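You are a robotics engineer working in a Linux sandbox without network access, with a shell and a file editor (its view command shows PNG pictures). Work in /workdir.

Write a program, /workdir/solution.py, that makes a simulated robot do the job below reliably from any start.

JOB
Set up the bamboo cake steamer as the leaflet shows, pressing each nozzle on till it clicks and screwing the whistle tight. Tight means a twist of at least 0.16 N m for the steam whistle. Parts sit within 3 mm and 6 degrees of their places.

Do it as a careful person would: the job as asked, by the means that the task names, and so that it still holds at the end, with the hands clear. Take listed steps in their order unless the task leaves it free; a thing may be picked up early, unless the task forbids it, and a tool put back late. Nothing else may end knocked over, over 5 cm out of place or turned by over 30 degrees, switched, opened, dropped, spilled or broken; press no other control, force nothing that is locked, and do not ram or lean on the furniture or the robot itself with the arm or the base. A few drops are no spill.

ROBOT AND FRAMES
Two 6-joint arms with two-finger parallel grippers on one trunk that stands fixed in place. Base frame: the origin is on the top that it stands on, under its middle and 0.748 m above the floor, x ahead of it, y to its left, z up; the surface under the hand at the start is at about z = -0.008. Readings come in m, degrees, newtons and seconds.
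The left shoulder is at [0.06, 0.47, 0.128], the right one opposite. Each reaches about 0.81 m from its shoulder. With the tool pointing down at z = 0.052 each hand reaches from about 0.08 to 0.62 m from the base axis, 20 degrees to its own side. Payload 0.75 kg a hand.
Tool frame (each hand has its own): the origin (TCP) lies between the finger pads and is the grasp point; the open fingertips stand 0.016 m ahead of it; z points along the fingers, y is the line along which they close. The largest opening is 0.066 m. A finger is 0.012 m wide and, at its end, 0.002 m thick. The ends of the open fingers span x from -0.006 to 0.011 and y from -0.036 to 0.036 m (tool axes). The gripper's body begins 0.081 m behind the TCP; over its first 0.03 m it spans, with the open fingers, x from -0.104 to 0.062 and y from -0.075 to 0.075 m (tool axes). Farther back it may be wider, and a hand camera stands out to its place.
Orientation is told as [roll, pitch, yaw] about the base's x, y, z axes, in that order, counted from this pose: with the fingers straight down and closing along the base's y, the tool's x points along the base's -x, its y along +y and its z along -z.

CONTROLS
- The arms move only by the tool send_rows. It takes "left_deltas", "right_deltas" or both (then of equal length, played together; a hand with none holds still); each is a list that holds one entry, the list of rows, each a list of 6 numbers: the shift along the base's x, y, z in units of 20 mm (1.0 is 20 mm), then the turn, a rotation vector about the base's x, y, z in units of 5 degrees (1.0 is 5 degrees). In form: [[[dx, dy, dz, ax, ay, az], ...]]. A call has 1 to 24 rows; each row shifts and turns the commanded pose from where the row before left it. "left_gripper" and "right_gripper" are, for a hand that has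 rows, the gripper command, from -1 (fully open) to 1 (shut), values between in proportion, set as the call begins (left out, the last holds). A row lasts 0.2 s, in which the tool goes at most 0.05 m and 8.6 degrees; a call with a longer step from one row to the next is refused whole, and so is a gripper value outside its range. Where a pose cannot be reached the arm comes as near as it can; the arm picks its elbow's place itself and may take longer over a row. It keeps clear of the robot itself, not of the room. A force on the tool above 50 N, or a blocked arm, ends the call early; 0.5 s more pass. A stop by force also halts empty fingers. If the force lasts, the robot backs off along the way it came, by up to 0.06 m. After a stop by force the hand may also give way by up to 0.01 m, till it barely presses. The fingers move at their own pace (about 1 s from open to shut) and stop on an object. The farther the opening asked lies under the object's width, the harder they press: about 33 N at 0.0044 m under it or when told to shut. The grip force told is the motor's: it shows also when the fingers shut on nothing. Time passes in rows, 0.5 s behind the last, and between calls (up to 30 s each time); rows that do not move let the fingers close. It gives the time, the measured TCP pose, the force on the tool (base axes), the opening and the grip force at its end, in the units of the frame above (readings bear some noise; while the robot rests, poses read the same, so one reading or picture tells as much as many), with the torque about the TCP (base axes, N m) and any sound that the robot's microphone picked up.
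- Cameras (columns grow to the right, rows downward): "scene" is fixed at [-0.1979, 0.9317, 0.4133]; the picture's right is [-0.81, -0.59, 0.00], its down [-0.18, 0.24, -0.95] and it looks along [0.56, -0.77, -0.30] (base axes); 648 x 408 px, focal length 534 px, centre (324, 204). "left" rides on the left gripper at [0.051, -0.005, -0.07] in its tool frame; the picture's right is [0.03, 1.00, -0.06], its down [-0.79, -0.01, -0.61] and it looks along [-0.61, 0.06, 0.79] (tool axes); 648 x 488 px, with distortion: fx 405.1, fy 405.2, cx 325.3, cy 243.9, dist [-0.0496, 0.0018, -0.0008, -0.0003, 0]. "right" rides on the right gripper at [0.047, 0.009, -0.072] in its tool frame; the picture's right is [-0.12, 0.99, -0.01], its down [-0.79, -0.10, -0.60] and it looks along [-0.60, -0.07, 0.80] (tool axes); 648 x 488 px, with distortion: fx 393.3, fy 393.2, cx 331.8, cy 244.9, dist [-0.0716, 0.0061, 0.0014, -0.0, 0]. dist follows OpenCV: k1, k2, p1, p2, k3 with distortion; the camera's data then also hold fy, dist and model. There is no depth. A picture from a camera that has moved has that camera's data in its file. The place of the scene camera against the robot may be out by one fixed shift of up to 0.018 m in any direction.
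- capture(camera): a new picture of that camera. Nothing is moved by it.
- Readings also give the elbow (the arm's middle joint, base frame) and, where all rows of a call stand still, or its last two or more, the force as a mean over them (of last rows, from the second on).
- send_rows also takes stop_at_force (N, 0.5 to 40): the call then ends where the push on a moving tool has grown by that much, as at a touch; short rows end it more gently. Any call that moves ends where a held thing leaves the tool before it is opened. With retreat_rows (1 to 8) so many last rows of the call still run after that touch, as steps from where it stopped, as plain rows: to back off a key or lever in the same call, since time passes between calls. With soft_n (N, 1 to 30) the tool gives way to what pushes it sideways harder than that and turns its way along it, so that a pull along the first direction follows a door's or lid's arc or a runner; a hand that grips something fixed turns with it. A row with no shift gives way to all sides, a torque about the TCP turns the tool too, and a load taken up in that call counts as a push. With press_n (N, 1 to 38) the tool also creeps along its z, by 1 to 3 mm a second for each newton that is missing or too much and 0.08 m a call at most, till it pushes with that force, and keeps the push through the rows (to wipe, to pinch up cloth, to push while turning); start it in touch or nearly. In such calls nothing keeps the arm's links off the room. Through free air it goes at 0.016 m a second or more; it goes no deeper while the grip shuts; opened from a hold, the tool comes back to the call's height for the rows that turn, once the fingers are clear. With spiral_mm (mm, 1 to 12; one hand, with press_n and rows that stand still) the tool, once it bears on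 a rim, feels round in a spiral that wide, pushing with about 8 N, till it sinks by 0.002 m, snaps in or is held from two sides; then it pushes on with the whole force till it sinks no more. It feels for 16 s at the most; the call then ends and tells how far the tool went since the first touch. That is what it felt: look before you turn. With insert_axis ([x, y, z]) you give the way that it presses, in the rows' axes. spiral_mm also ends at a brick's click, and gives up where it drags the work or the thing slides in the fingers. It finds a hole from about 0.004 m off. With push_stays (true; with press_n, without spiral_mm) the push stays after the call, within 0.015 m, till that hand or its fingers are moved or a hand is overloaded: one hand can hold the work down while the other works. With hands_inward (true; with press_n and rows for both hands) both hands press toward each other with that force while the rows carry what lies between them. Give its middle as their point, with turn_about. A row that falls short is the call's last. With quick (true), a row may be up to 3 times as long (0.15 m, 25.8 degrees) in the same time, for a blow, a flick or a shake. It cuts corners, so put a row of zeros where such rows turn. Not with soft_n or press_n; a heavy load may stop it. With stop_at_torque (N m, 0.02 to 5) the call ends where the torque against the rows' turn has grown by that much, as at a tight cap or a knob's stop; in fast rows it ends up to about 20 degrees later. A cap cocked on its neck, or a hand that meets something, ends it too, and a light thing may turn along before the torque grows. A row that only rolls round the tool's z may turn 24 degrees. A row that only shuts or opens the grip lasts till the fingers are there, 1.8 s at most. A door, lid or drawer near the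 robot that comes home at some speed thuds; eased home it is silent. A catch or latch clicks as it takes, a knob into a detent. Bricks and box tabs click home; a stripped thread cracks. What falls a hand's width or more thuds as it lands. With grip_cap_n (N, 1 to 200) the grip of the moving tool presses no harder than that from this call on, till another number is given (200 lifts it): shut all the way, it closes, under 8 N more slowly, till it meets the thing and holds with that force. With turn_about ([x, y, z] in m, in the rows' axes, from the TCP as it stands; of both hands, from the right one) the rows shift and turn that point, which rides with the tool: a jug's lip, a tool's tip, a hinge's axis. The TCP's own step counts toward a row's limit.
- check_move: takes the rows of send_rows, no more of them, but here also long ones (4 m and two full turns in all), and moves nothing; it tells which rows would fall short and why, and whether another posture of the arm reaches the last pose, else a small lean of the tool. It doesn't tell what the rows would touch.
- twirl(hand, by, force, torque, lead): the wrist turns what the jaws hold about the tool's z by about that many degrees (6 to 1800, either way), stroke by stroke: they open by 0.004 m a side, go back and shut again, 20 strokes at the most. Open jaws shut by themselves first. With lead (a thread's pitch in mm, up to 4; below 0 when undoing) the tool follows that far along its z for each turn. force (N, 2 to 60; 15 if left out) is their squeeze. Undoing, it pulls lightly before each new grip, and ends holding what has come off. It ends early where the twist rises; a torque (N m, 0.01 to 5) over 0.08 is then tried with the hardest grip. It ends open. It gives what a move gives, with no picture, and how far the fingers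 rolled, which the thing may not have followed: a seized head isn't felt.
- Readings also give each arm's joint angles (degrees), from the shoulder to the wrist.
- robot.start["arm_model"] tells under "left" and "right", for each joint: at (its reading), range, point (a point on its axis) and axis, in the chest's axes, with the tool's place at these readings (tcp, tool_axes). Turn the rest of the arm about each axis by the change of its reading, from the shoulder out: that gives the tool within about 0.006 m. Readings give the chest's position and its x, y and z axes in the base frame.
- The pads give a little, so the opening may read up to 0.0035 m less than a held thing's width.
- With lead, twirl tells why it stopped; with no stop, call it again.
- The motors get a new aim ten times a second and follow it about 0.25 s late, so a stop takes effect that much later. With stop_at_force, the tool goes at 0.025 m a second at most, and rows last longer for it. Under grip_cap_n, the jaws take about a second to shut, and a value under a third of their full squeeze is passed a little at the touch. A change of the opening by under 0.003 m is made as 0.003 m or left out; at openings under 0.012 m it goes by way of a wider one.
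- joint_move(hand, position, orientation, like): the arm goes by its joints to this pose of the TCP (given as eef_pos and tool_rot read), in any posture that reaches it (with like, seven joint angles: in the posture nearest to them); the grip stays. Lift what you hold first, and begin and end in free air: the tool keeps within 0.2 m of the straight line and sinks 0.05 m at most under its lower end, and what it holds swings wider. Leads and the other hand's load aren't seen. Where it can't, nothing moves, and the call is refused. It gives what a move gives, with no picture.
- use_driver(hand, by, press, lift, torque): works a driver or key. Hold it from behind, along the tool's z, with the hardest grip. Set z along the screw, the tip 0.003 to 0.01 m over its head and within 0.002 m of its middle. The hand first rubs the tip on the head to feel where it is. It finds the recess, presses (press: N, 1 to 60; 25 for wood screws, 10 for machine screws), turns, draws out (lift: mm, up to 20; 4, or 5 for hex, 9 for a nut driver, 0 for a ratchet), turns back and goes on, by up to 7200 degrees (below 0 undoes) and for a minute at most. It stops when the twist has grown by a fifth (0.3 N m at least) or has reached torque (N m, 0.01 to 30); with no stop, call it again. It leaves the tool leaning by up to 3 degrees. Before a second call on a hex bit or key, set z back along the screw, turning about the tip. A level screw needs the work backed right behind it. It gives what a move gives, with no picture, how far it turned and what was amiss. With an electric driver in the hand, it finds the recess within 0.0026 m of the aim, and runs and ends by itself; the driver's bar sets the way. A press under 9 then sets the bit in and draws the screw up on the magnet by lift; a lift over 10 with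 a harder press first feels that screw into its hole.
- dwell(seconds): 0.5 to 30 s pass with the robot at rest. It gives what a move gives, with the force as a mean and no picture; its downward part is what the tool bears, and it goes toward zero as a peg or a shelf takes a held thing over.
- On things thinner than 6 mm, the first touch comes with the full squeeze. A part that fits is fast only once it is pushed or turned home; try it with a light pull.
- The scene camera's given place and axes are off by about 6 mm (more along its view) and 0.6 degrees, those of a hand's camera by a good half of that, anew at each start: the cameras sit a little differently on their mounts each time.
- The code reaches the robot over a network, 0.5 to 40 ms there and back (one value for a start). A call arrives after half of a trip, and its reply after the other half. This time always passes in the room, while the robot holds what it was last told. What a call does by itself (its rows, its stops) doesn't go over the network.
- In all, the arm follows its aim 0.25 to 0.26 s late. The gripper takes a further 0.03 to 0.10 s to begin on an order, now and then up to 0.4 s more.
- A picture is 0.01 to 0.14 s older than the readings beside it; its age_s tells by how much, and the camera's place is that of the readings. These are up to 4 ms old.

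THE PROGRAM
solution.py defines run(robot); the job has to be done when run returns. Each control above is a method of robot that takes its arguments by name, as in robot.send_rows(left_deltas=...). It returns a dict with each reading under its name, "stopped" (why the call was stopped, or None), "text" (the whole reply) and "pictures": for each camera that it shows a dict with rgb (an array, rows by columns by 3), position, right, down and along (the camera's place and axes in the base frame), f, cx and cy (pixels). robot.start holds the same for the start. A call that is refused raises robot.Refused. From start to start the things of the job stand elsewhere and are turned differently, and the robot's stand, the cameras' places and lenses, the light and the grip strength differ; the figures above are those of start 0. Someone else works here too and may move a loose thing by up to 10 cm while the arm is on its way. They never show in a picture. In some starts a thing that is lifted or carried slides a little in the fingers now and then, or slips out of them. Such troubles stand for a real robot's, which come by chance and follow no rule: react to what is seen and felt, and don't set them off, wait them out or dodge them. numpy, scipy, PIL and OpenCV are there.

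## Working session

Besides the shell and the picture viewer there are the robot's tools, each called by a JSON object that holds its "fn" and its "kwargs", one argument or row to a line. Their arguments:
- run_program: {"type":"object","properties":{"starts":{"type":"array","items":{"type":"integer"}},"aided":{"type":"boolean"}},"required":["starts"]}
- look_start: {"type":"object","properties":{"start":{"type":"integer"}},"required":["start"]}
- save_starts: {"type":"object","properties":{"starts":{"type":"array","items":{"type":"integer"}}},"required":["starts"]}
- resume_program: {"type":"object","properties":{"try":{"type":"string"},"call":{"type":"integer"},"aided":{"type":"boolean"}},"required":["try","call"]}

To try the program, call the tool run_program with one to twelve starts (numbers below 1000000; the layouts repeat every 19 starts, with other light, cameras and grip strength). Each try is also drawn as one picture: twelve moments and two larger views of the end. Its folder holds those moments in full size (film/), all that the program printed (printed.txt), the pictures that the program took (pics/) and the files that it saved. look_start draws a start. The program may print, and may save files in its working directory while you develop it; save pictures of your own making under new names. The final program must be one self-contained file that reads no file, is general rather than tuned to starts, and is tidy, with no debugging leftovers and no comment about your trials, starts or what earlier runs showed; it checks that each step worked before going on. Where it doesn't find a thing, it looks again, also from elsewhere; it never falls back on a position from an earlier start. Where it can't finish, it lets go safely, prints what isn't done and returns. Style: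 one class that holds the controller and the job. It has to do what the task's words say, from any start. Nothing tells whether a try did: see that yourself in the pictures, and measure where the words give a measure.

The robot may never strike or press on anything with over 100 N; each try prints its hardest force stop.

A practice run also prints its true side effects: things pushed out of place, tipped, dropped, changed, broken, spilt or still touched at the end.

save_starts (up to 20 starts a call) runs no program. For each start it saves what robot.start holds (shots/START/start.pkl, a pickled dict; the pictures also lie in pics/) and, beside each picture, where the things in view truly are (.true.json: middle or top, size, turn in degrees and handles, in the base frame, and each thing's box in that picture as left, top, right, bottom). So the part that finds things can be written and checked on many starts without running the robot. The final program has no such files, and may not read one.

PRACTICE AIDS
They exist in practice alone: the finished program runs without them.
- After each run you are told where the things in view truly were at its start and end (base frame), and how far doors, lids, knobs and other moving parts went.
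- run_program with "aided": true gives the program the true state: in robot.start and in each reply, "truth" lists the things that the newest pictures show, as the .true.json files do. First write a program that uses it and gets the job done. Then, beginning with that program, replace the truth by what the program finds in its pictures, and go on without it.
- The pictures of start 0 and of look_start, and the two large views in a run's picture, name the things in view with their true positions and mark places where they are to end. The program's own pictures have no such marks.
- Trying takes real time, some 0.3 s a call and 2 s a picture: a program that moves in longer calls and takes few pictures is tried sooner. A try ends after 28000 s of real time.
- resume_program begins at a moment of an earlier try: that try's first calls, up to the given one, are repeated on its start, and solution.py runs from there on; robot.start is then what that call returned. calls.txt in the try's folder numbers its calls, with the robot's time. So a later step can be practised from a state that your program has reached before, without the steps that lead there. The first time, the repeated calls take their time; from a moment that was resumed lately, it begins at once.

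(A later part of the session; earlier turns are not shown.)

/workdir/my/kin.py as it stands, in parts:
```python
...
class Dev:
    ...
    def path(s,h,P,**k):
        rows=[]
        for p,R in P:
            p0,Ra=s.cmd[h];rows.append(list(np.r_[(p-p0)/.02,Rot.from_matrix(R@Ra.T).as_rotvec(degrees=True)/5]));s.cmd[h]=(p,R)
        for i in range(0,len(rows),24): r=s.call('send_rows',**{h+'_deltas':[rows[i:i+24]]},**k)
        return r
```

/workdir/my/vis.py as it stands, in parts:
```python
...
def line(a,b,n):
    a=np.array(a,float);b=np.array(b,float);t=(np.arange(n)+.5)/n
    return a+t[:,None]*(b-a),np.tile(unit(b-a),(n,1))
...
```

```bash
cd /workdir && cat my/kin.py my/load.py my/vis.py my/shape.py
```

```text
import numpy as np, pickle, time
from scipy.spatial.transform import Rotation as Rot
R0=np.diag([-1.,1,-1])
def rot(rpy): return Rot.from_euler('xyz',rpy,degrees=True).as_matrix()@R0
def rpy(R): return Rot.from_matrix(R@R0).as_euler('xyz',degrees=True)
def rx(a): c,s=np.cos(a),np.sin(a); return np.array([[1,0,0],[0,c,-s],[0,s,c]])
def ry(a): c,s=np.cos(a),np.sin(a); return np.array([[c,0,s],[0,1,0],[-s,0,c]])
def rz(a): c,s=np.cos(a),np.sin(a); return np.array([[c,-s,0],[s,c,0],[0,0,1]])
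SH={'left':np.array([.06,.47,.128]),'right':np.array([.06,-.47,.128])}
SG={'left':np.array([-1,1,1,-1,1,-1]),'right':np.ones(6)}
UP=np.array([.05955,0,.3]);FORE=.3;HAND=.1997
def qof(r,h): return np.radians(np.delete(r[h+'_joint angles'],2))*SG[h]
def fk(h,q,full=False):
    A=rz(q[0]);B=A@ry(q[1]);e=SH[h]+B@UP
    C=B@ry(q[2]-np.pi/2);w=e+C[:,0]*FORE
    D=C@rx(q[3]);E=D@ry(q[4]);F=E@rx(q[5])@ry(np.pi/2)
    p=w+F[:,2]*HAND
    if full:
        ax=np.array([A[:,2],A[:,1],A[:,1],C[:,0],D[:,1],E[:,0]]);pt=np.array([SH[h],SH[h],e,w,w,w])
        return p,F,np.vstack([np.cross(ax,p-pt).T,ax.T]),pt
    return p,F
def ik(h,p,R):
    w=np.array(p)-R[:,2]*HAND-SH[h];a=np.arctan2(w[1],w[0]);r=np.hypot(w[0],w[1]);d=np.hypot(r,w[2]);L=np.linalg.norm(UP);o=np.arctan2(UP[0],UP[2])
    c=(d*d-L*L-FORE**2)/(2*L*FORE)
    if abs(c)>1: return None
    b=np.arccos(c);s=np.arctan2(r,w[2])-np.arctan2(FORE*np.sin(b),L+FORE*np.cos(b))
    M=(rz(a)@ry(s+b-np.pi/2)).T@R@ry(-np.pi/2)
    return np.array([a,s-o,b+o,np.arctan2(M[1,0],-M[2,0]),np.arccos(np.clip(M[0,0],-1,1)),np.arctan2(M[0,1],M[0,2])])
LO=np.radians([-170,-100,20,-170,12,-170]);HI=np.radians([170,67,170,170,122,170])
def ok(q): return q is not None and (q>LO).all() and (q<HI).all()
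def aim(az,tilt): return rz(np.radians(az))@ry(-np.radians(tilt))@R0
class Dev:
    def __init__(s,robot):
        s.robot=robot;s.r=robot.start;s.log=[('start',{},s.strip(robot.start),None)]
        s.cmd={h:s.pose(h) for h in SH}
    def strip(s,r):
        r=dict(r);r['pictures']={c:{k:v for k,v in p.items() if k!='rgb'} for c,p in r.get('pictures',{}).items()};return r
    def pose(s,h): return np.array(s.r[h+'_eef_pos']),rot(s.r[h+'_tool_rot'])
    def call(s,n,**k):
        try: r=getattr(s.robot,n)(**k)
        except s.robot.Refused as e:
            print(n,'REFUSED',e); return None
        s.log.append((n,k,s.strip(r),dict(s.cmd)))
        if 'left_eef_pos' in r: s.r=r
        if r.get('stopped'): print('STOP',r['stopped'])
        return r
    def sync(s,h):
        p,R=s.pose(h);s.cmd[h]=(p,R);return s.call('joint_move',hand=h,position=list(p),orientation=list(rpy(R)),like=s.r[h+'_joint angles'])
    def go(s,h,p,R,step=.04,hold=0,**k):
        p0,Ra=s.cmd[h];d=np.array(p)-p0;w=Rot.from_matrix(R@Ra.T).as_rotvec(degrees=True)
        n=int(max(np.linalg.norm(d)/step,np.linalg.norm(w)/8))+1;s.cmd[h]=(np.array(p,float),R)
        rows=[list(np.r_[d/.02,w/5]/n)]*n+[[0]*6]*hold
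        for i in range(0,len(rows),24): r=s.call('send_rows',**{h+'_deltas':[rows[i:i+24]]},**k)
        return r
    def save(s): pickle.dump(s.log,open('log.pkl','wb'))
    def path(s,h,P,**k):
        rows=[]
        for p,R in P:
            p0,Ra=s.cmd[h];rows.append(list(np.r_[(p-p0)/.02,Rot.from_matrix(R@Ra.T).as_rotvec(degrees=True)/5]));s.cmd[h]=(p,R)
        for i in range(0,len(rows),24): r=s.call('send_rows',**{h+'_deltas':[rows[i:i+24]]},**k)
        return r
import pickle,glob,cv2,numpy as np,json
def frames(d):
    log=pickle.load(open(d+'/log.pkl','rb'))
    files=[f for f in sorted(glob.glob(d+'/pics/*.png'),key=lambda f:int(f.split('/')[-1].split('_')[0])) if '/000_' not in f]
    out=[];r=None;k=0
    for i,(n,a,rep,cmd) in enumerate(log):
        if 'left_eef_pos' in rep: r=rep
        if n=='capture':
            c=a['camera'];out.append(dict(i=i,h=c,pic=rep['pictures'][c],file=files[k],r=r,truth=rep.get('truth'),cmd=cmd));k+=1
    assert k==len(files)
    return log,out
import numpy as np, cv2
from functools import lru_cache
from kin import *
def unit(v): return v/np.linalg.norm(v,axis=-1,keepdims=True)
class Pic:
    def __init__(s,pic,rgb):
        s.f=np.array([pic['f'],pic.get('fy',pic['f'])]);s.c=np.array([pic['cx'],pic['cy']]);s.dist=np.array(pic.get('dist',np.zeros(5)))
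        s.rgb=rgb;s.h,s.w=rgb.shape[:2]
        l=np.log(cv2.GaussianBlur(rgb.astype(np.float32),(0,0),.8)+18)
        s.feat=l@np.array([[.35,1.2,0],[.5,-1.2,.9],[.15,0,-.9]],np.float32)
        s.p=np.array(pic['position']);s.R=np.array([pic['right'],pic['down'],pic['along']]).T
        s.R=Rot.from_matrix(s.R).as_matrix()
        s.free=np.ones((s.h,s.w),np.uint8)
    def proj(s,P):
        xy=P[...,:2]/np.maximum(P[...,2:],1e-3);r2=np.minimum((xy**2).sum(-1,keepdims=True),2.)
        k1,k2,p1,p2=s.dist[:4];t=np.array([p2,p1])
        return (xy*(1+k1*r2+k2*r2*r2+2*np.clip(xy@t,-.01,.01)[...,None])+r2*t)*s.f+s.c
    def ray(s,uv):
        K=np.array([[s.f[0],0,s.c[0]],[0,s.f[1],s.c[1]],[0,0,1]])
        xy=cv2.undistortPoints(np.asarray(uv,float).reshape(-1,1,2),K,s.dist)[:,0]
        return np.c_[xy,np.ones(len(xy))]
    def sample(s,img,uv):
        return cv2.remap(img,uv[...,0].astype(np.float32),uv[...,1].astype(np.float32),cv2.INTER_LINEAR,borderMode=cv2.BORDER_REPLICATE)
    def seen(s,uv):
        i=np.round(uv).astype(int);ok=(i[:,0]>2)&(i[:,0]<s.w-3)&(i[:,1]>2)&(i[:,1]<s.h-3)
        ok[ok]=s.free[i[ok,1],i[ok,0]]>0
        return ok
    def edges(s,uv,n,reach):
        """offset and strength of the best edge along each normal"""
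        d=np.arange(-reach-1.,reach+1.1,.5);t=n[:,::-1]*[1,-1];line=uv[:,None]+d[:,None]*n[:,None]
        a,b,c=[s.sample(s.feat,line+k*t[:,None]) for k in(-1.,0,1.)];m=(a+b+c)/3
        g=np.linalg.norm(m[:,2:]-m[:,:-2],axis=-1);across=np.linalg.norm(a-c,axis=-1)[:,1:-1]/2
        g0,g1,g2=g[:,:-2],g[:,1:-1],g[:,2:];dd=d[2:-2]
        sc=np.where((g1>=g0)&(g1>=g2)&(across[:,1:-1]<.55*g1),g1/(g1+.06),0)*np.exp(-.5*(dd/(.7*reach))**2)
        j=sc.argmax(1);i=np.arange(len(uv));x,y,z=g0[i,j],g1[i,j],g2[i,j]
        return dd[j]+np.clip(.25*(z-x)/np.maximum(2*y-x-z,1e-6),-.3,.3),np.where(sc[i,j]>0,y,0)
    def outline(s,P,T):
        uv=s.proj(P);t=s.proj(P+T*1e-4)-uv;t/=np.linalg.norm(t,axis=1,keepdims=True)+1e-12
        return uv,t[:,::-1]*[1,-1]
def line(a,b,n):
    a=np.array(a,float);b=np.array(b,float);t=(np.arange(n)+.5)/n
    return a+t[:,None]*(b-a),np.tile(unit(b-a),(n,1))
def cat(l): return [np.concatenate(x) for x in zip(*l)]
def mount(pic,r,h):
    R=rot(r[h+'_tool_rot']);return R.T@(pic.p-r[h+'_eef_pos']),R.T@pic.R
from vis import *
def finger_edges(w,far=40,near=25):
    out=[]
    for sg in(-1,1):
        y=w*500+.05
        out+=[line([8.1,sg*y,16],[.1,sg*y,16],8),line([-.85-.166*2,sg*y,14],[-.85-.166*far,sg*y,16-far],12),line([9.1+.41,sg*(y+1.3+.85),14],[9.1+.205*near,sg*(y+1.3+.426*near),16-near],10)]
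    P,T=cat(out);return P/1000,T
def fit_edges(pics,model,x,sigma,reaches):
    """model(x, k) -> camera-frame points and tangents for picture k"""
    x0=x.copy();x=x.copy()
    for reach in reaches:
        Js=[];ds=[];ws=[];n_seen=0
        for k,p in enumerate(pics):
            f=model(x,k);P,T=f(x);uv,n=p.outline(P,T);ok=p.seen(uv);n_seen+=ok.sum()
            d,s=p.edges(uv,n,reach)
            Js.append(np.array([((p.proj(f(x+e*sigma*1e-3)[0])-uv)*n).sum(1)*1e3 for e in np.eye(len(x))]).T);ds.append(d);ws.append(ok*s*s/(s*s+.05**2))
        J=np.vstack(Js);d=np.concatenate(ds);w0=np.concatenate(ws);dx=np.zeros(len(x))
        for c in(.6,.4,.25,.25):
            w=w0/(1+((d-J@dx)/max(c*reach,.5))**2)**2/.7**2;H=J.T@(J*w[:,None])+np.eye(len(x));dx=np.linalg.solve(H,J.T@(w*d)-(x-x0)/sigma)
        x=x+dx*sigma
    r=d-J@dx
    return x,(w0*np.exp(-.5*(r/.6)**2)).sum()/max(n_seen,1),n_seen/len(d),H/np.outer(sigma,sigma)
def calibrate(pics,ws,t,R):
    p=pics[0];P,T=finger_edges(ws[0],14,13);Pc=(P-t)@R;uv,n=p.outline(Pc,T@R);best=[]
    sm=cv2.GaussianBlur(p.feat,(0,0),2.5);gx=cv2.Sobel(sm,-1,1,0)/8;gy=cv2.Sobel(sm,-1,0,1)/8
    for dz in range(-14,15,2):
        sh=np.array([[x,y,dz] for x in np.arange(-9,9,.7) for y in np.arange(-9,9,.7)])/1000;uv=p.proj(Pc[None]-sh[:,None])
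        v=np.linalg.norm(p.sample(gx,uv)*n[:,:1]+p.sample(gy,uv)*n[:,1:],axis=-1);v=(v/(v+.03)).mean(1);best.append((v.max(),tuple(sh[v.argmax()])))
    def model(x,k):
        P,T=finger_edges(ws[k]);return lambda x:((P-x)@R,T@R)
    x,q,_,_=fit_edges(pics,model,t+R@np.array(max(best)[1]),np.full(3,.005),(8,5,3,2))
    return x,q
def mask_fingers(p,w,t,R):
    for sg in(-1,1):
        y=w*500
        P=np.array([[10,y-.7,16.6],[-1.6,y-.7,16.6],[-13.5,y-.7,-56],[-20,y+45,-60],[24,y+45,-56],[24.5,y+32,-56],[10,y+1.5,16.6]])*[1,sg,1]/1000
        Q=np.vstack([line(a,b,12)[0] if 0 else np.linspace(a,b,12) for a,b in zip(P,np.roll(P,-1,0))])
        cv2.fillPoly(p.free,[np.clip(p.proj((Q-t)@R),-3000,3000).astype(np.int32)],0)
# r, z, sharp, colour of the following segment
PROFILES={
'nozzle':[(5.5,0,1,''),(22.05,0,1,''),(22.05,10.5,1,'brass'),(14.3,10.5,1,''),(14.3,20,1,'brass'),(11.3,23.05,1,'brass'),(5.5,23.05,1,'dark')],
'tube':[(15.8,0,1,'wood'),(19,0,1,'wood'),(19,31.6,1,''),(19.65,33.6,0,''),(19,35.6,1,'wood'),(19,67.2,1,'wood'),(15.8,67.2,0,''),(14.8,66,1,''),(14.8,1.2,1,'')],
'strainer':[(0,0,0,''),(11.5,0,0,''),(14.2,2.5,1,''),(14.2,9,1,'steel'),(13,10,0,'steel'),(2.8,10,0,''),(2.8,33,0,''),(4.7,35,1,''),(4.7,41.5,1,'steel'),(3.7,42.6,0,'steel'),(0,42.6,0,'')],
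'lid':[(0,0,0,''),(10,0,1,''),(14,4,0,''),(14,7,0,''),(20.65,7,1,''),(20.65,9,1,'steel'),(5.6,12.5,1,'red'),(7,18,0,'red'),(7,26,1,'red'),(5.2,27.8,1,'red'),(0,27.8,0,'')],
'whistle':[(4,0,1,''),(13.2,0,1,'brass'),(13.2,16,1,''),(7.5,18,0,'brass'),(7.5,27,1,''),(5.5,28,0,''),(5.5,31,0,''),(8.5,32,1,'brass'),(8.5,54,0,'brass'),(6,58.5,0,'brass'),(2,60.5,1,''),(0,60.5,0,''),(0,12,0,''),(4,12,0,'')],
'stub':[(2.8,0,0,''),(5.7,0,1,'brass'),(5.7,10.5,1,'brass'),(4.2,12,1,'brass'),(2.8,12,1,'dark')],
'stud':[(0,0,0,''),(8,0,0,'brass'),(8,4,0,'brass'),(3.8,4,0,'brass'),(3.8,15,1,'brass'),(3,16,1,'brass'),(0,16,0,'')],
}
@lru_cache(None)
def solid(kind):
    m=np.zeros((400,140),np.uint8);cv2.fillPoly(m,[np.round(np.array([(r,z+4) for r,z,_,_ in PROFILES[kind]])*4).astype(np.int32)],1)
    return cv2.erode(m,np.ones((3,3),np.uint8))
@lru_cache(4000)
def contour(kind,el,dist):
    """points as (vertex index + fraction, angle, is_circle) seen from elevation el (deg) at dist (mm)"""
    pr=PROFILES[kind];V=np.array([p[:2] for p in pr]);V=np.vstack([V,V[:1]]);H=V[:,1].max()
    C=np.array([dist*np.cos(np.radians(el)),0,dist*np.sin(np.radians(el))+H/2]);S=[];step=min(max(dist/70,1.5),V[:,0].max()/2.5)
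    for i,(r,z,sharp,_) in enumerate(pr):
        if sharp: S+=[(i,a,1) for a in np.linspace(0,2*np.pi,max(8,int(2*np.pi*r/step)),endpoint=False)]
        d=V[i+1]-V[i];L=np.linalg.norm(d);nr,nz=d[1]/L,-d[0]/L
        if abs(nr*C[0])>abs(nr*r+nz*(z-C[2])) and r+V[i+1,0]>0:
            a=np.arccos((nr*r+nz*(z-C[2]))/(nr*C[0]));m=int(L*np.cos(np.radians(el))/step+.6)
            if nr>0: S+=[(i+(k+.5)/m,s*a,0) for k in range(m) for s in(-1,1)]
    S=np.array(S);P,T=points(V,S)
    Q=P[:,None]+unit(C-P)[:,None]*np.geomspace(1,80,60)[:,None]
    hid=solid(kind)[np.clip(np.round((Q[...,2]+4)*4).astype(int),0,399),np.minimum(np.round(np.hypot(Q[...,0],Q[...,1])*4).astype(int),139)].any(1)
    return S[~hid],P[~hid]/1000,T[~hid]
def points(V,S):
    i=S[:,0].astype(int);d=V[i+1]-V[i];rz_=V[i]+(S[:,0]-i)[:,None]*d;c,s=np.cos(S[:,1]),np.sin(S[:,1])
    return np.c_[rz_[:,0]*c,rz_[:,0]*s,rz_[:,1]],np.where(S[:,2:]>0,np.c_[-s,c,0*c],unit(np.c_[d[:,0]*c,d[:,0]*s,d[:,1]]))
HEIGHT={k:max(p[1] for p in v)/1000 for k,v in PROFILES.items()}
def basis(c,a):
    x=unit(-c+a*(c@a)+1e-9);return np.array([x,np.cross(a,x),a])
def view(kind,c,a):
    """c: centre in camera frame (unit scale), a: axis"""
    d=np.linalg.norm(c);return contour(kind,int(round(np.degrees(np.arcsin(-c@a/d))/1)),int(1.1**round(np.log(d*1000)/np.log(1.1))))
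def placed(kind,c,a):
    S,P,T=view(kind,c,a);B=basis(c,a);return (P-[0,0,HEIGHT[kind]/2])@B,T@B
def draw(im,p,P,col):
    for u in p.proj(P):
        if np.abs(u).max()<2000: cv2.circle(im,tuple(int(v) for v in np.round((u+.5)*im.shape[1]/p.w-.5)),0,col,-1)
```

View /workdir/start0/pics/000_scene.png

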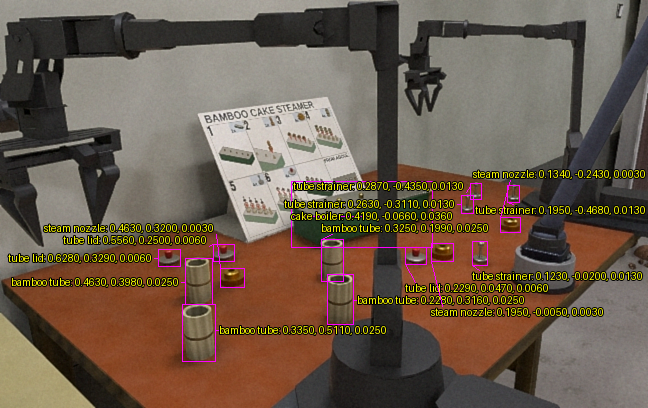

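```bash
cd /workdir && cat my/e4.py my/id5.py; ls runs/007_start109 runs/007_start109/film; ls runs/007_start109/pics | head -20; cat runs/007_start109/printed.txt | head; cat runs/007_start109/calls.txt | cut -c1-160 | sed -n 1,12p
```

```text
SURVEY=[(0,.30,.30,0,-15),(22,.33,.30,10,-15),(5,.38,.24,70,-18),(-12,.38,.30,-15,0),(-27,.30,.31,0,-15),(-38,.45,.27,-50,10),(-50,.36,.32,0,-10),(-58,.45,.22,60,12),(-72,.32,.30,0,-15),(-93,.33,.28,0,-10),(-80,.33,.17,45,5),(-52,.34,.19,-60,-20),(-25,.27,.18,50,-10)]
def jgo(D,h,p,R,**k):
    q=ik(h,p,R);q0=ik(h,*D.pose(h));D.cmd[h]=D.pose(h);m=int(np.abs(q-q0).max()/.12)+1
    while True:
        P=[fk(h,q0+(q-q0)*i/m) for i in range(m+1)]
        rows=[np.r_[(b[0]-a[0])/.02,Rot.from_matrix(b[1]@a[1].T).as_rotvec(degrees=True)/5] for a,b in zip(P,P[1:])]
        if max(np.linalg.norm(r[:3]) for r in rows)<2 and max(np.linalg.norm(r[3:]) for r in rows)<1.6: break
        m+=1
    D.path(h,P[1:]+P[-1:],**k)
def spose(h,az,rad,z,yaw,tilt):
    sg=1 if h=='left' else -1
    return np.r_[SH[h][:2]+rad*np.array([np.cos(np.radians(az)),sg*np.sin(np.radians(az))]),z],aim(sg*(az+yaw),tilt)
def run(robot):
    D=Dev(robot)
    for h in SH: jgo(D,h,*spose(h,*SURVEY[0]),**{h+'_gripper':0})
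    for h in SH:
        D.call('capture',camera=h)
        for v in SURVEY:
            jgo(D,h,*spose(h,*v),**{h+'_gripper':-1})
            if v==SURVEY[0]: D.go(h,*D.cmd[h],hold=2)
            D.call('capture',camera=h)
        jgo(D,h,*spose(h,*SURVEY[0]))
    D.save()
import sys;sys.path.insert(0,'my')
from id2 import *
import shape
ALL=pickle.load(open('my/all.pkl','rb'))
def getpic(o):
    p=Pic(o['pic'],cv2.imread(o['file'])[:,:,::-1]);mask_fingers(p,.066,o['t'],o['Rm']);p.feat=p.feat.astype(np.float32);return p
def setV(kind,V):
    PROFILES[kind]=[(round(float(r),2),round(float(z),2),p[2],p[3]) for (r,z),p in zip(V,PROFILES[kind])];contour.cache_clear();solid.cache_clear()
def accumulate(p,f,ng,nl,reach,loc):
    x=np.r_[np.zeros(ng),loc];P,T=f(x);uv,n=p.outline(P,T);ok=p.seen(uv)&(P[:,2]>.03)
    if ok.sum()<20: return None
    uv=uv[ok];n=n[ok];d,s=p.edges(uv,n,reach)
    J=np.array([((p.proj(f(x+e*1e-3)[0][ok])-uv)*n).sum(1)*1e3 for e in np.eye(len(x))]).T
    w=s*s/(s*s+.05**2)/(1+(d/(.5*reach))**2)**2/.7**2
    H=J.T@(J*w[:,None]);b=J.T@(w*d);H[ng:,ng:]+=np.eye(nl);b[ng:]-=loc
    return H,b
def solve(items,ng,prior,reach,locs):
    H=np.eye(ng)*prior;b=np.zeros(ng);keep=[]
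    for i,(p,f) in enumerate(items):
        r=accumulate(p,f,ng,locs.shape[1],reach,locs[i])
        if r is None: continue
        h,bb=r;inv=np.linalg.inv(h[ng:,ng:]);H+=h[:ng,:ng]-h[:ng,ng:]@inv@h[ng:,:ng];b+=bb[:ng]-h[:ng,ng:]@inv@bb[ng:];keep.append((i,h,bb,inv))
    g=np.linalg.solve(H,b)
    for i,h,bb,inv in keep: locs[i]+=inv@(bb[ng:]-h[ng:,:ng]@g)
    return g
if __name__=='__main__':
  tiles=[]
  for kind in('nozzle','tube','strainer','lid','whistle'):
    obs=[]
    for o in ALL:
        if kind=='whistle':
            for t in o['things']:
                if t['name']=='steam whistle':
                    for sg in(1,-1):
                        c=np.array(t['centre']);cc=(c-o['cp'])@o['cR']/o['s']
            continue
        for k,c in o['objs']:
            cc=(c-o['cp'])@o['cR']/o['s']
            if k==kind and cc[2]>.05 and abs(cc[0]/cc[2])<.3 and abs(cc[1]/cc[2])<.5 and not(o['st']==8 and c[0]>.5 and k=='lid'): obs.append((np.linalg.norm(cc),o,cc,o['cR'][2]))
    if not obs: continue
    obs.sort(key=lambda a:a[0]);obs=obs[:28];pics=[getpic(o[1]) for o in obs];locs=np.zeros((len(obs),3));H0=HEIGHT[kind]
    for reach in(8,6,5,4,4,3,3,3,2,2,2):
        V=np.array([p[:2] for p in PROFILES[kind]]);ng=V.size;free=np.ones_like(V);free[V==0]=0;items=[]
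        for p,(d,o,cc,a) in zip(pics,obs):
            S=view(kind,cc,a)[0];B=basis(cc,a)
            def f(x,S=S,B=B,cc=cc):
                W=V+x[:ng].reshape(-1,2)*free;P,T=points(np.vstack([W,W[:1]]),S);return (P/1000-[0,0,H0/2])@B+cc+x[ng:]*.0005,T@B
            items.append((p,f))
        g=solve(items,ng,30,reach,locs);setV(kind,V+g.reshape(-1,2)*free)
    print(kind,[p[:2] for p in PROFILES[kind]],np.mean([o[1]['cR']@l for o,l in zip(obs,locs)],0)*.5,locs.std(0)*.5,np.round([o[0] for o in obs[::5]],2))
    for (p,f),l in list(zip(items,locs))[:4]:
        P=f(np.r_[np.zeros(ng),l])[0];uv=p.proj(P);c=uv.mean(0);r=np.abs(uv-c).max()*1.15;k=200/r
        im=cv2.warpAffine(p.rgb[:,:,::-1].copy(),np.array([[k,0,200-c[0]*k],[0,k,200-c[1]*k]]),(400,400),flags=cv2.INTER_CUBIC)
        for u in(uv-c)*k+200: cv2.circle(im,tuple(np.round(u).astype(int)),1,(255,255,0),-1)
        tiles.append(im)
  cv2.imwrite('my/z.png',np.vstack([np.hstack(tiles[k:k+4]) for k in range(0,16,4)]))
  # boiler
  obs=[]
  for o in ALL:
    B=o['things'][0];Rb=rz(np.radians(B['yaw']));c=np.r_[B['centre'][:2],o['z0']]
    C=(np.array([[x,0,.07] for x in(-.12,-.055,.01,.074,.13)])*o['s']@Rb.T+c-o['cp'])@o['cR'];xy=C[:,:2]/C[:,2:]
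    n=((np.abs(xy[:,0])<.35)&(np.abs(xy[:,1])<.55)&(C[:,2]>0))/np.linalg.norm(C,axis=1);obs.append((n.sum(),o,Rb,c))
  obs.sort(key=lambda a:-a[0]);obs=obs[:36];pics=[getpic(o[1]) for o in obs];locs=np.zeros((len(obs),6));print([o[1]['st'] for o in obs])
  G=np.array([165,57,71.5,-120,-55.3,9.3,74,130,8.8,4.])
  for reach in(10,8,6,5,4,4,3,3,3,2,2,2,2):
    V1=np.array([p[:2] for p in PROFILES['stub']]);V2=np.array([p[:2] for p in PROFILES['stud']]);ng=10+V1.size+V2.size;items=[]
    for p,(d,o,Rb,c) in zip(pics,obs):
        M=Rb.T@o['cR'];cc=(c-o['cp'])@o['cR']/o['s'];a=M[2];ce=[np.array([x,0,G[2]+6])/1000@M+cc for x in G[3:8]]
        SB=[(view('stub' if i<4 else 'stud',ce[i],a)[0],basis(ce[i],a)) for i in range(5)]
        def f(x,M=M,cc=cc,SB=SB):
            g=G+x[:10];W1=V1+x[10:10+V1.size].reshape(-1,2)*(V1!=0);W2=V2+x[10+V1.size:ng].reshape(-1,2)*(V2!=0)
            K=[[g[0],g[1],g[2]],[-g[0],g[1],g[2]],[-g[0],-g[1],g[2]],[g[0],-g[1],g[2]]]
            X=[[g[7]+g[8]*np.cos(t),g[8]*np.sin(t),g[2]+g[9]] for t in np.radians(np.arange(30,390,60))]
            P,T=cat([line(K[i-1],K[i],25) for i in range(4)]+[line(X[i-1],X[i],3) for i in range(6)]);out=[(P/1000@M,T@M)]
            for i,(S,B) in enumerate(SB):
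                W=W1 if i<4 else W2;P,T=points(np.vstack([W,W[:1]]),S);out.append((P/1000@B+np.array([g[3+i],0,g[2]])/1000@M,T@B))
            P,T=cat(out);l=x[ng:]
            return P@cv2.Rodrigues((l[3:]*[.001,.001,.006])@M)[0].T+cc+(l[:3]*[.0008,.0008,.0004])@M,T
        items.append((p,f))
    g=solve(items,ng,np.r_[np.full(8,3.),np.full(ng-8,1e4 if reach>4 else 30)],reach,locs);G=G+g[:10];setV('stub',V1+g[10:10+V1.size].reshape(-1,2)*(V1!=0));setV('stud',V2+g[10+V1.size:].reshape(-1,2)*(V2!=0))
  print(G,PROFILES['stub'],PROFILES['stud'],locs.mean(0),locs.std(0))
runs/007_start109:
calls.txt
film
film.png
log.pkl
pics
printed.txt
solution.py

runs/007_start109/film:
00_0s.png
01_6s.png
02_13s.png
03_20s.png
04_25s.png
05_33s.png
06_46s.png
07_53s.png
08_58s.png
09_65s.png
10_73s.png
11_75s.png
000_left.json
000_left.png
000_right.json
000_right.png
000_scene.json
000_scene.png
003_left.json
003_left.png
007_left.json
007_left.png
009_left.json
009_left.png
011_left.json
011_left.png
014_left.json
014_left.png
016_left.json
016_left.png
018_left.json
018_left.png
STOP stopped in row 7 (right hand): the arm was blocked (hand on something outside); the commanded pose is now the measured one
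1 1.7 s send_rows
2 3.5 s send_rows
3 3.5 s capture
4 4.4 s send_rows
5 5.5 s send_rows
6 5.5 s capture
7 7.3 s send_rows
8 7.3 s capture
9 9.6 s send_rows
10 9.7 s capture
11 13.3 s send_rows
12 13.3 s capture
```

View /workdir/my/lay.png

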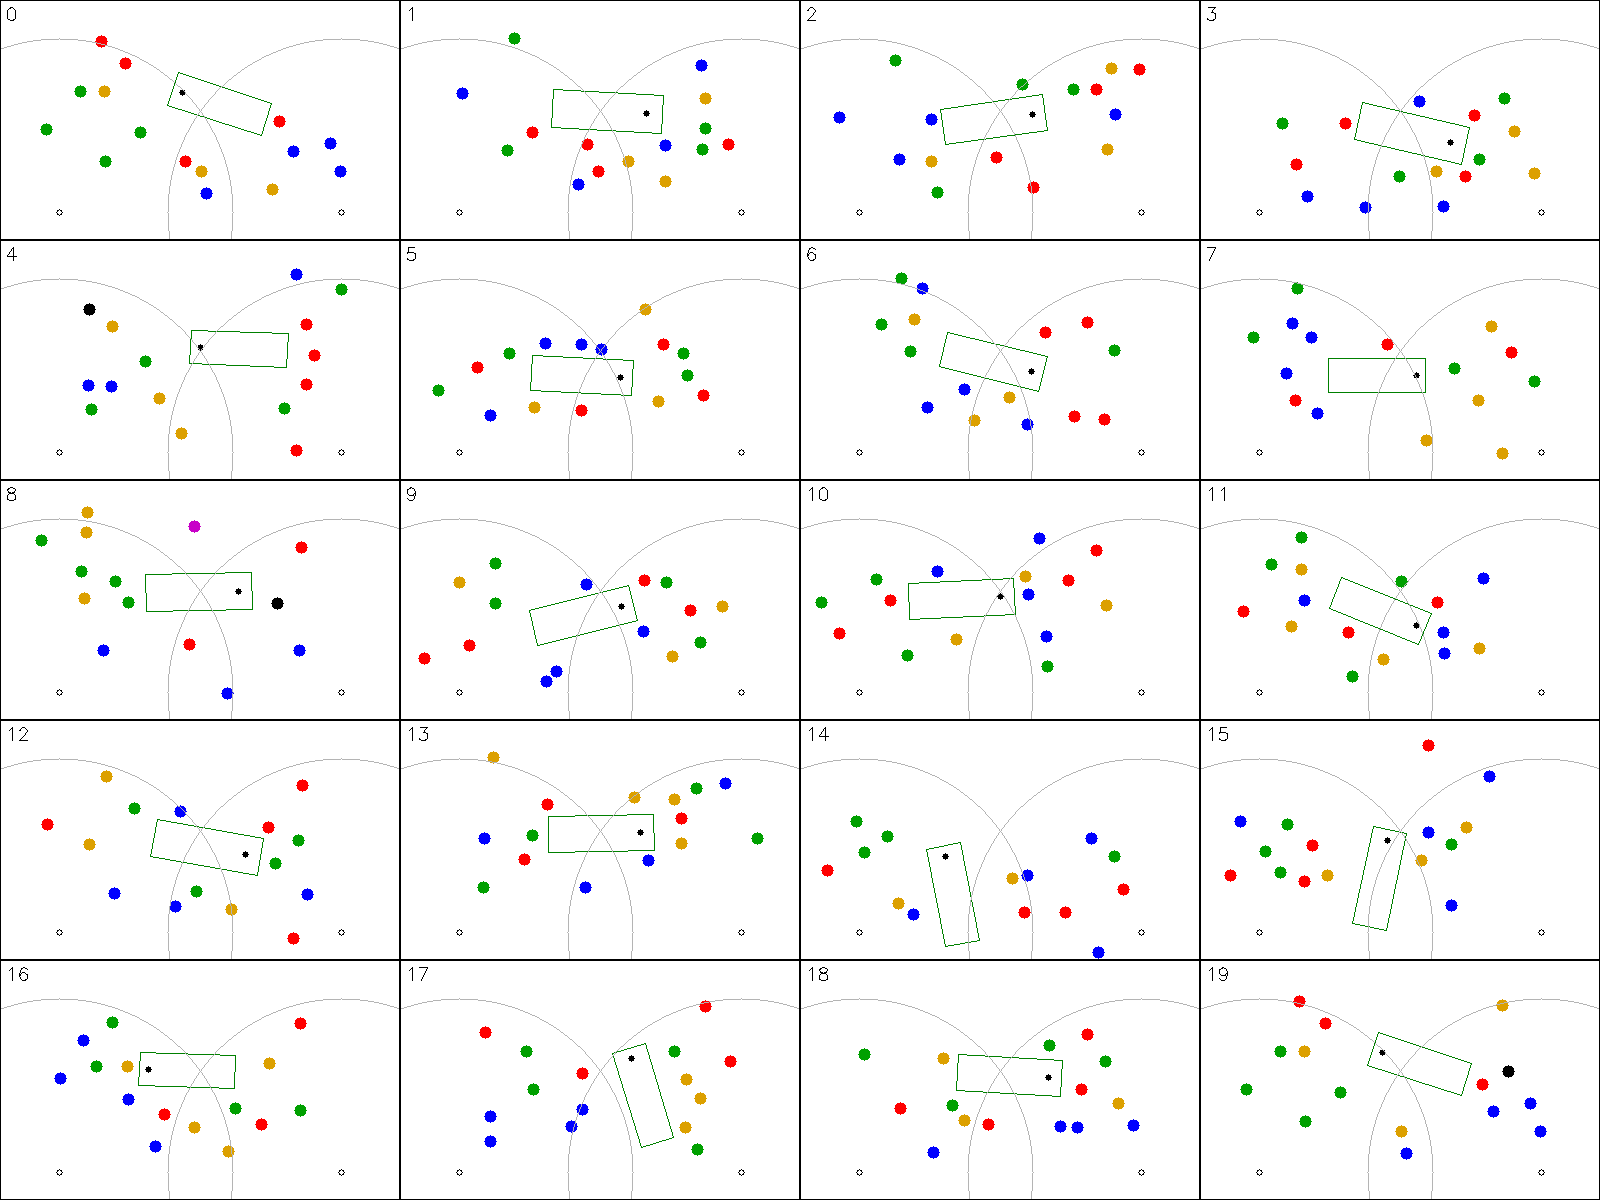

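View /workdir/runs/007_start109/film.png

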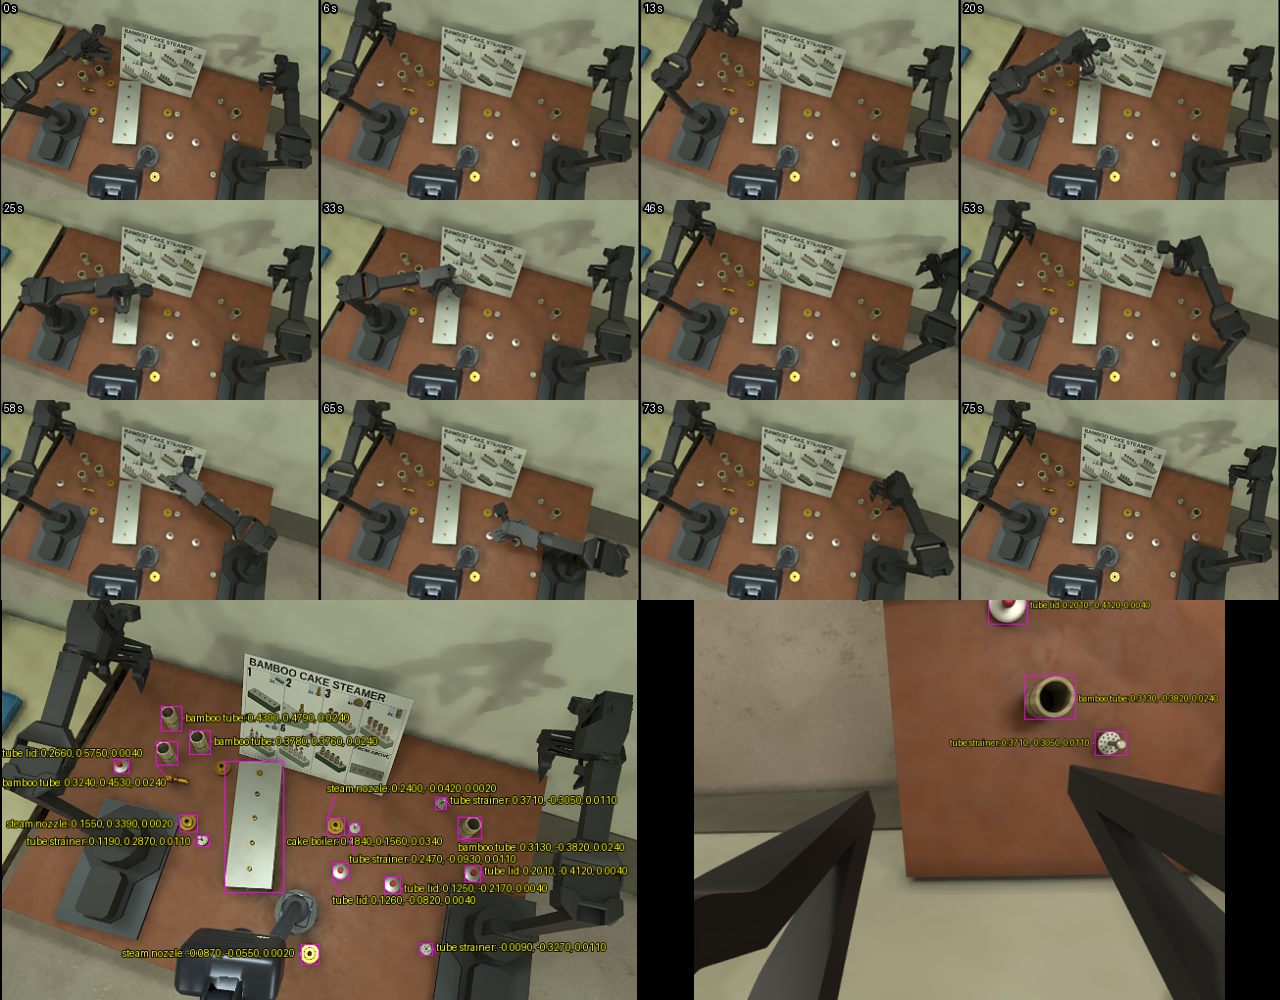

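```bash
cd /workdir && cat > my/mont.py <<'E'
import sys,cv2,numpy as np,glob
def mont(ims,cols,w,out='my/z.png'):
    ims=[cv2.resize(i,(w,int(w*ims[0].shape[0]/ims[0].shape[1])),interpolation=cv2.INTER_AREA) for i in ims]
    while len(ims)%cols: ims.append(ims[0]*0)
    cv2.imwrite(out,np.vstack([np.hstack(ims[k:k+cols]) for k in range(0,len(ims),cols)]))
if __name__=='__main__':
    ims=[]
    for f in sys.argv[3:]:
        im=cv2.imread(f);cv2.putText(im,f.split('/')[-1][:-4],(5,30),0,1,(0,255,255),2);ims.append(im)
    mont(ims,int(sys.argv[1]),int(sys.argv[2]))
E
python my/mont.py 5 380 runs/007_start109/pics/*right.png
```

```text
(no output)
```

View /workdir/my/z.png

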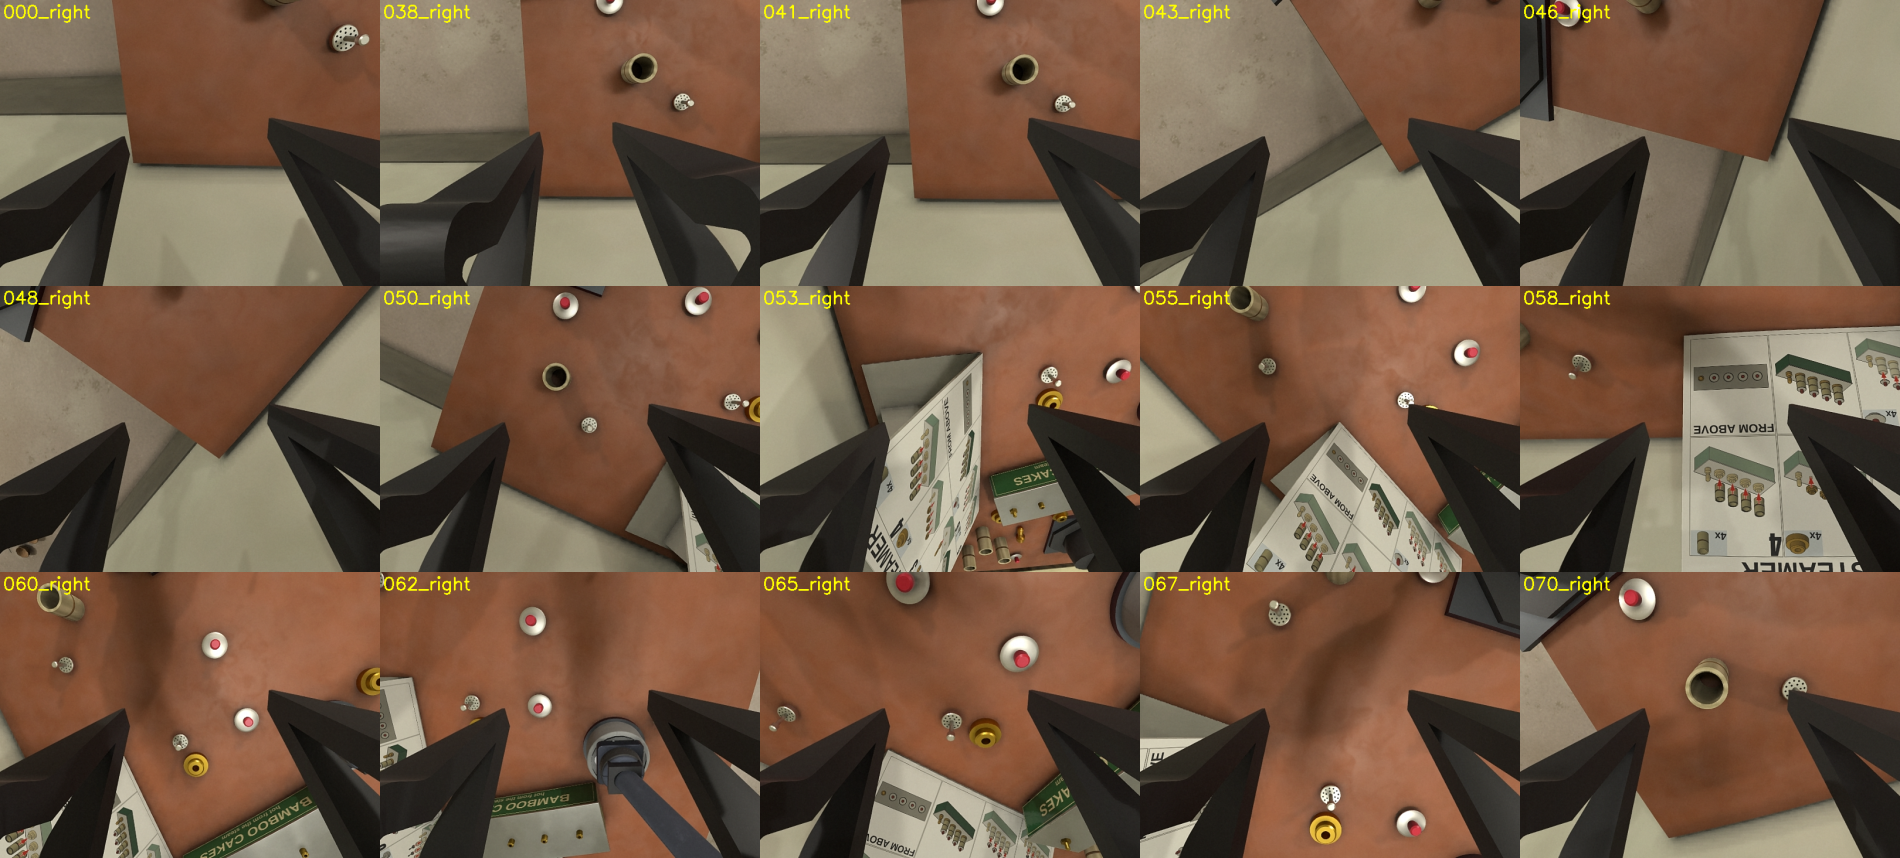

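```bash
cd /workdir && cat > my/col.py <<'E'
import sys;sys.path.insert(0,'my')
import glob,cv2,numpy as np
from mont import mont
ims=[];T=[]
for d in sorted(glob.glob('runs/007_*')):
    for h in('left','right'):
        fs=sorted(glob.glob(d+'/pics/*_%s.png'%h))[2:]
        H=np.zeros((200,260));F=[]
        for f in fs:
            im=cv2.GaussianBlur(cv2.imread(f)[:,:,::-1].astype(np.float32),(0,0),1);F.append(im[330:470,:120].reshape(-1,3))
            l=np.log(im+4).reshape(-1,3);l=l[im.max(2).ravel()>55]
            H+=np.histogram2d(l[:,1]-l[:,2],l[:,0]-l[:,1],bins=(200,260),range=((-.4,2.1),(-1,1.6)))[0]
        F=np.vstack(F);F=F[F.max(1)<50];m=np.log(np.median(F,0)+.5)
        o=cv2.applyColorMap(np.clip(np.log1p(H)*26,0,255).astype(np.uint8)[::-1].copy(),cv2.COLORMAP_TURBO)
        for x in(0,.5,1): cv2.line(o,(int((x+1)*100),0),(int((x+1)*100),200),(120,120,120))
        for y in(0,.5,1,1.5): cv2.line(o,(0,200-int((y+.4)*80)),(260,200-int((y+.4)*80)),(120,120,120))
        cv2.putText(o,d[14:]+h[0]+' %.2f %.2f'%(m[0]-m[1],m[1]-m[2]),(2,14),0,.45,(255,255,255));ims.append(o)
mont(ims,6,260)
E
python my/col.py
```

```text
(no output)
```

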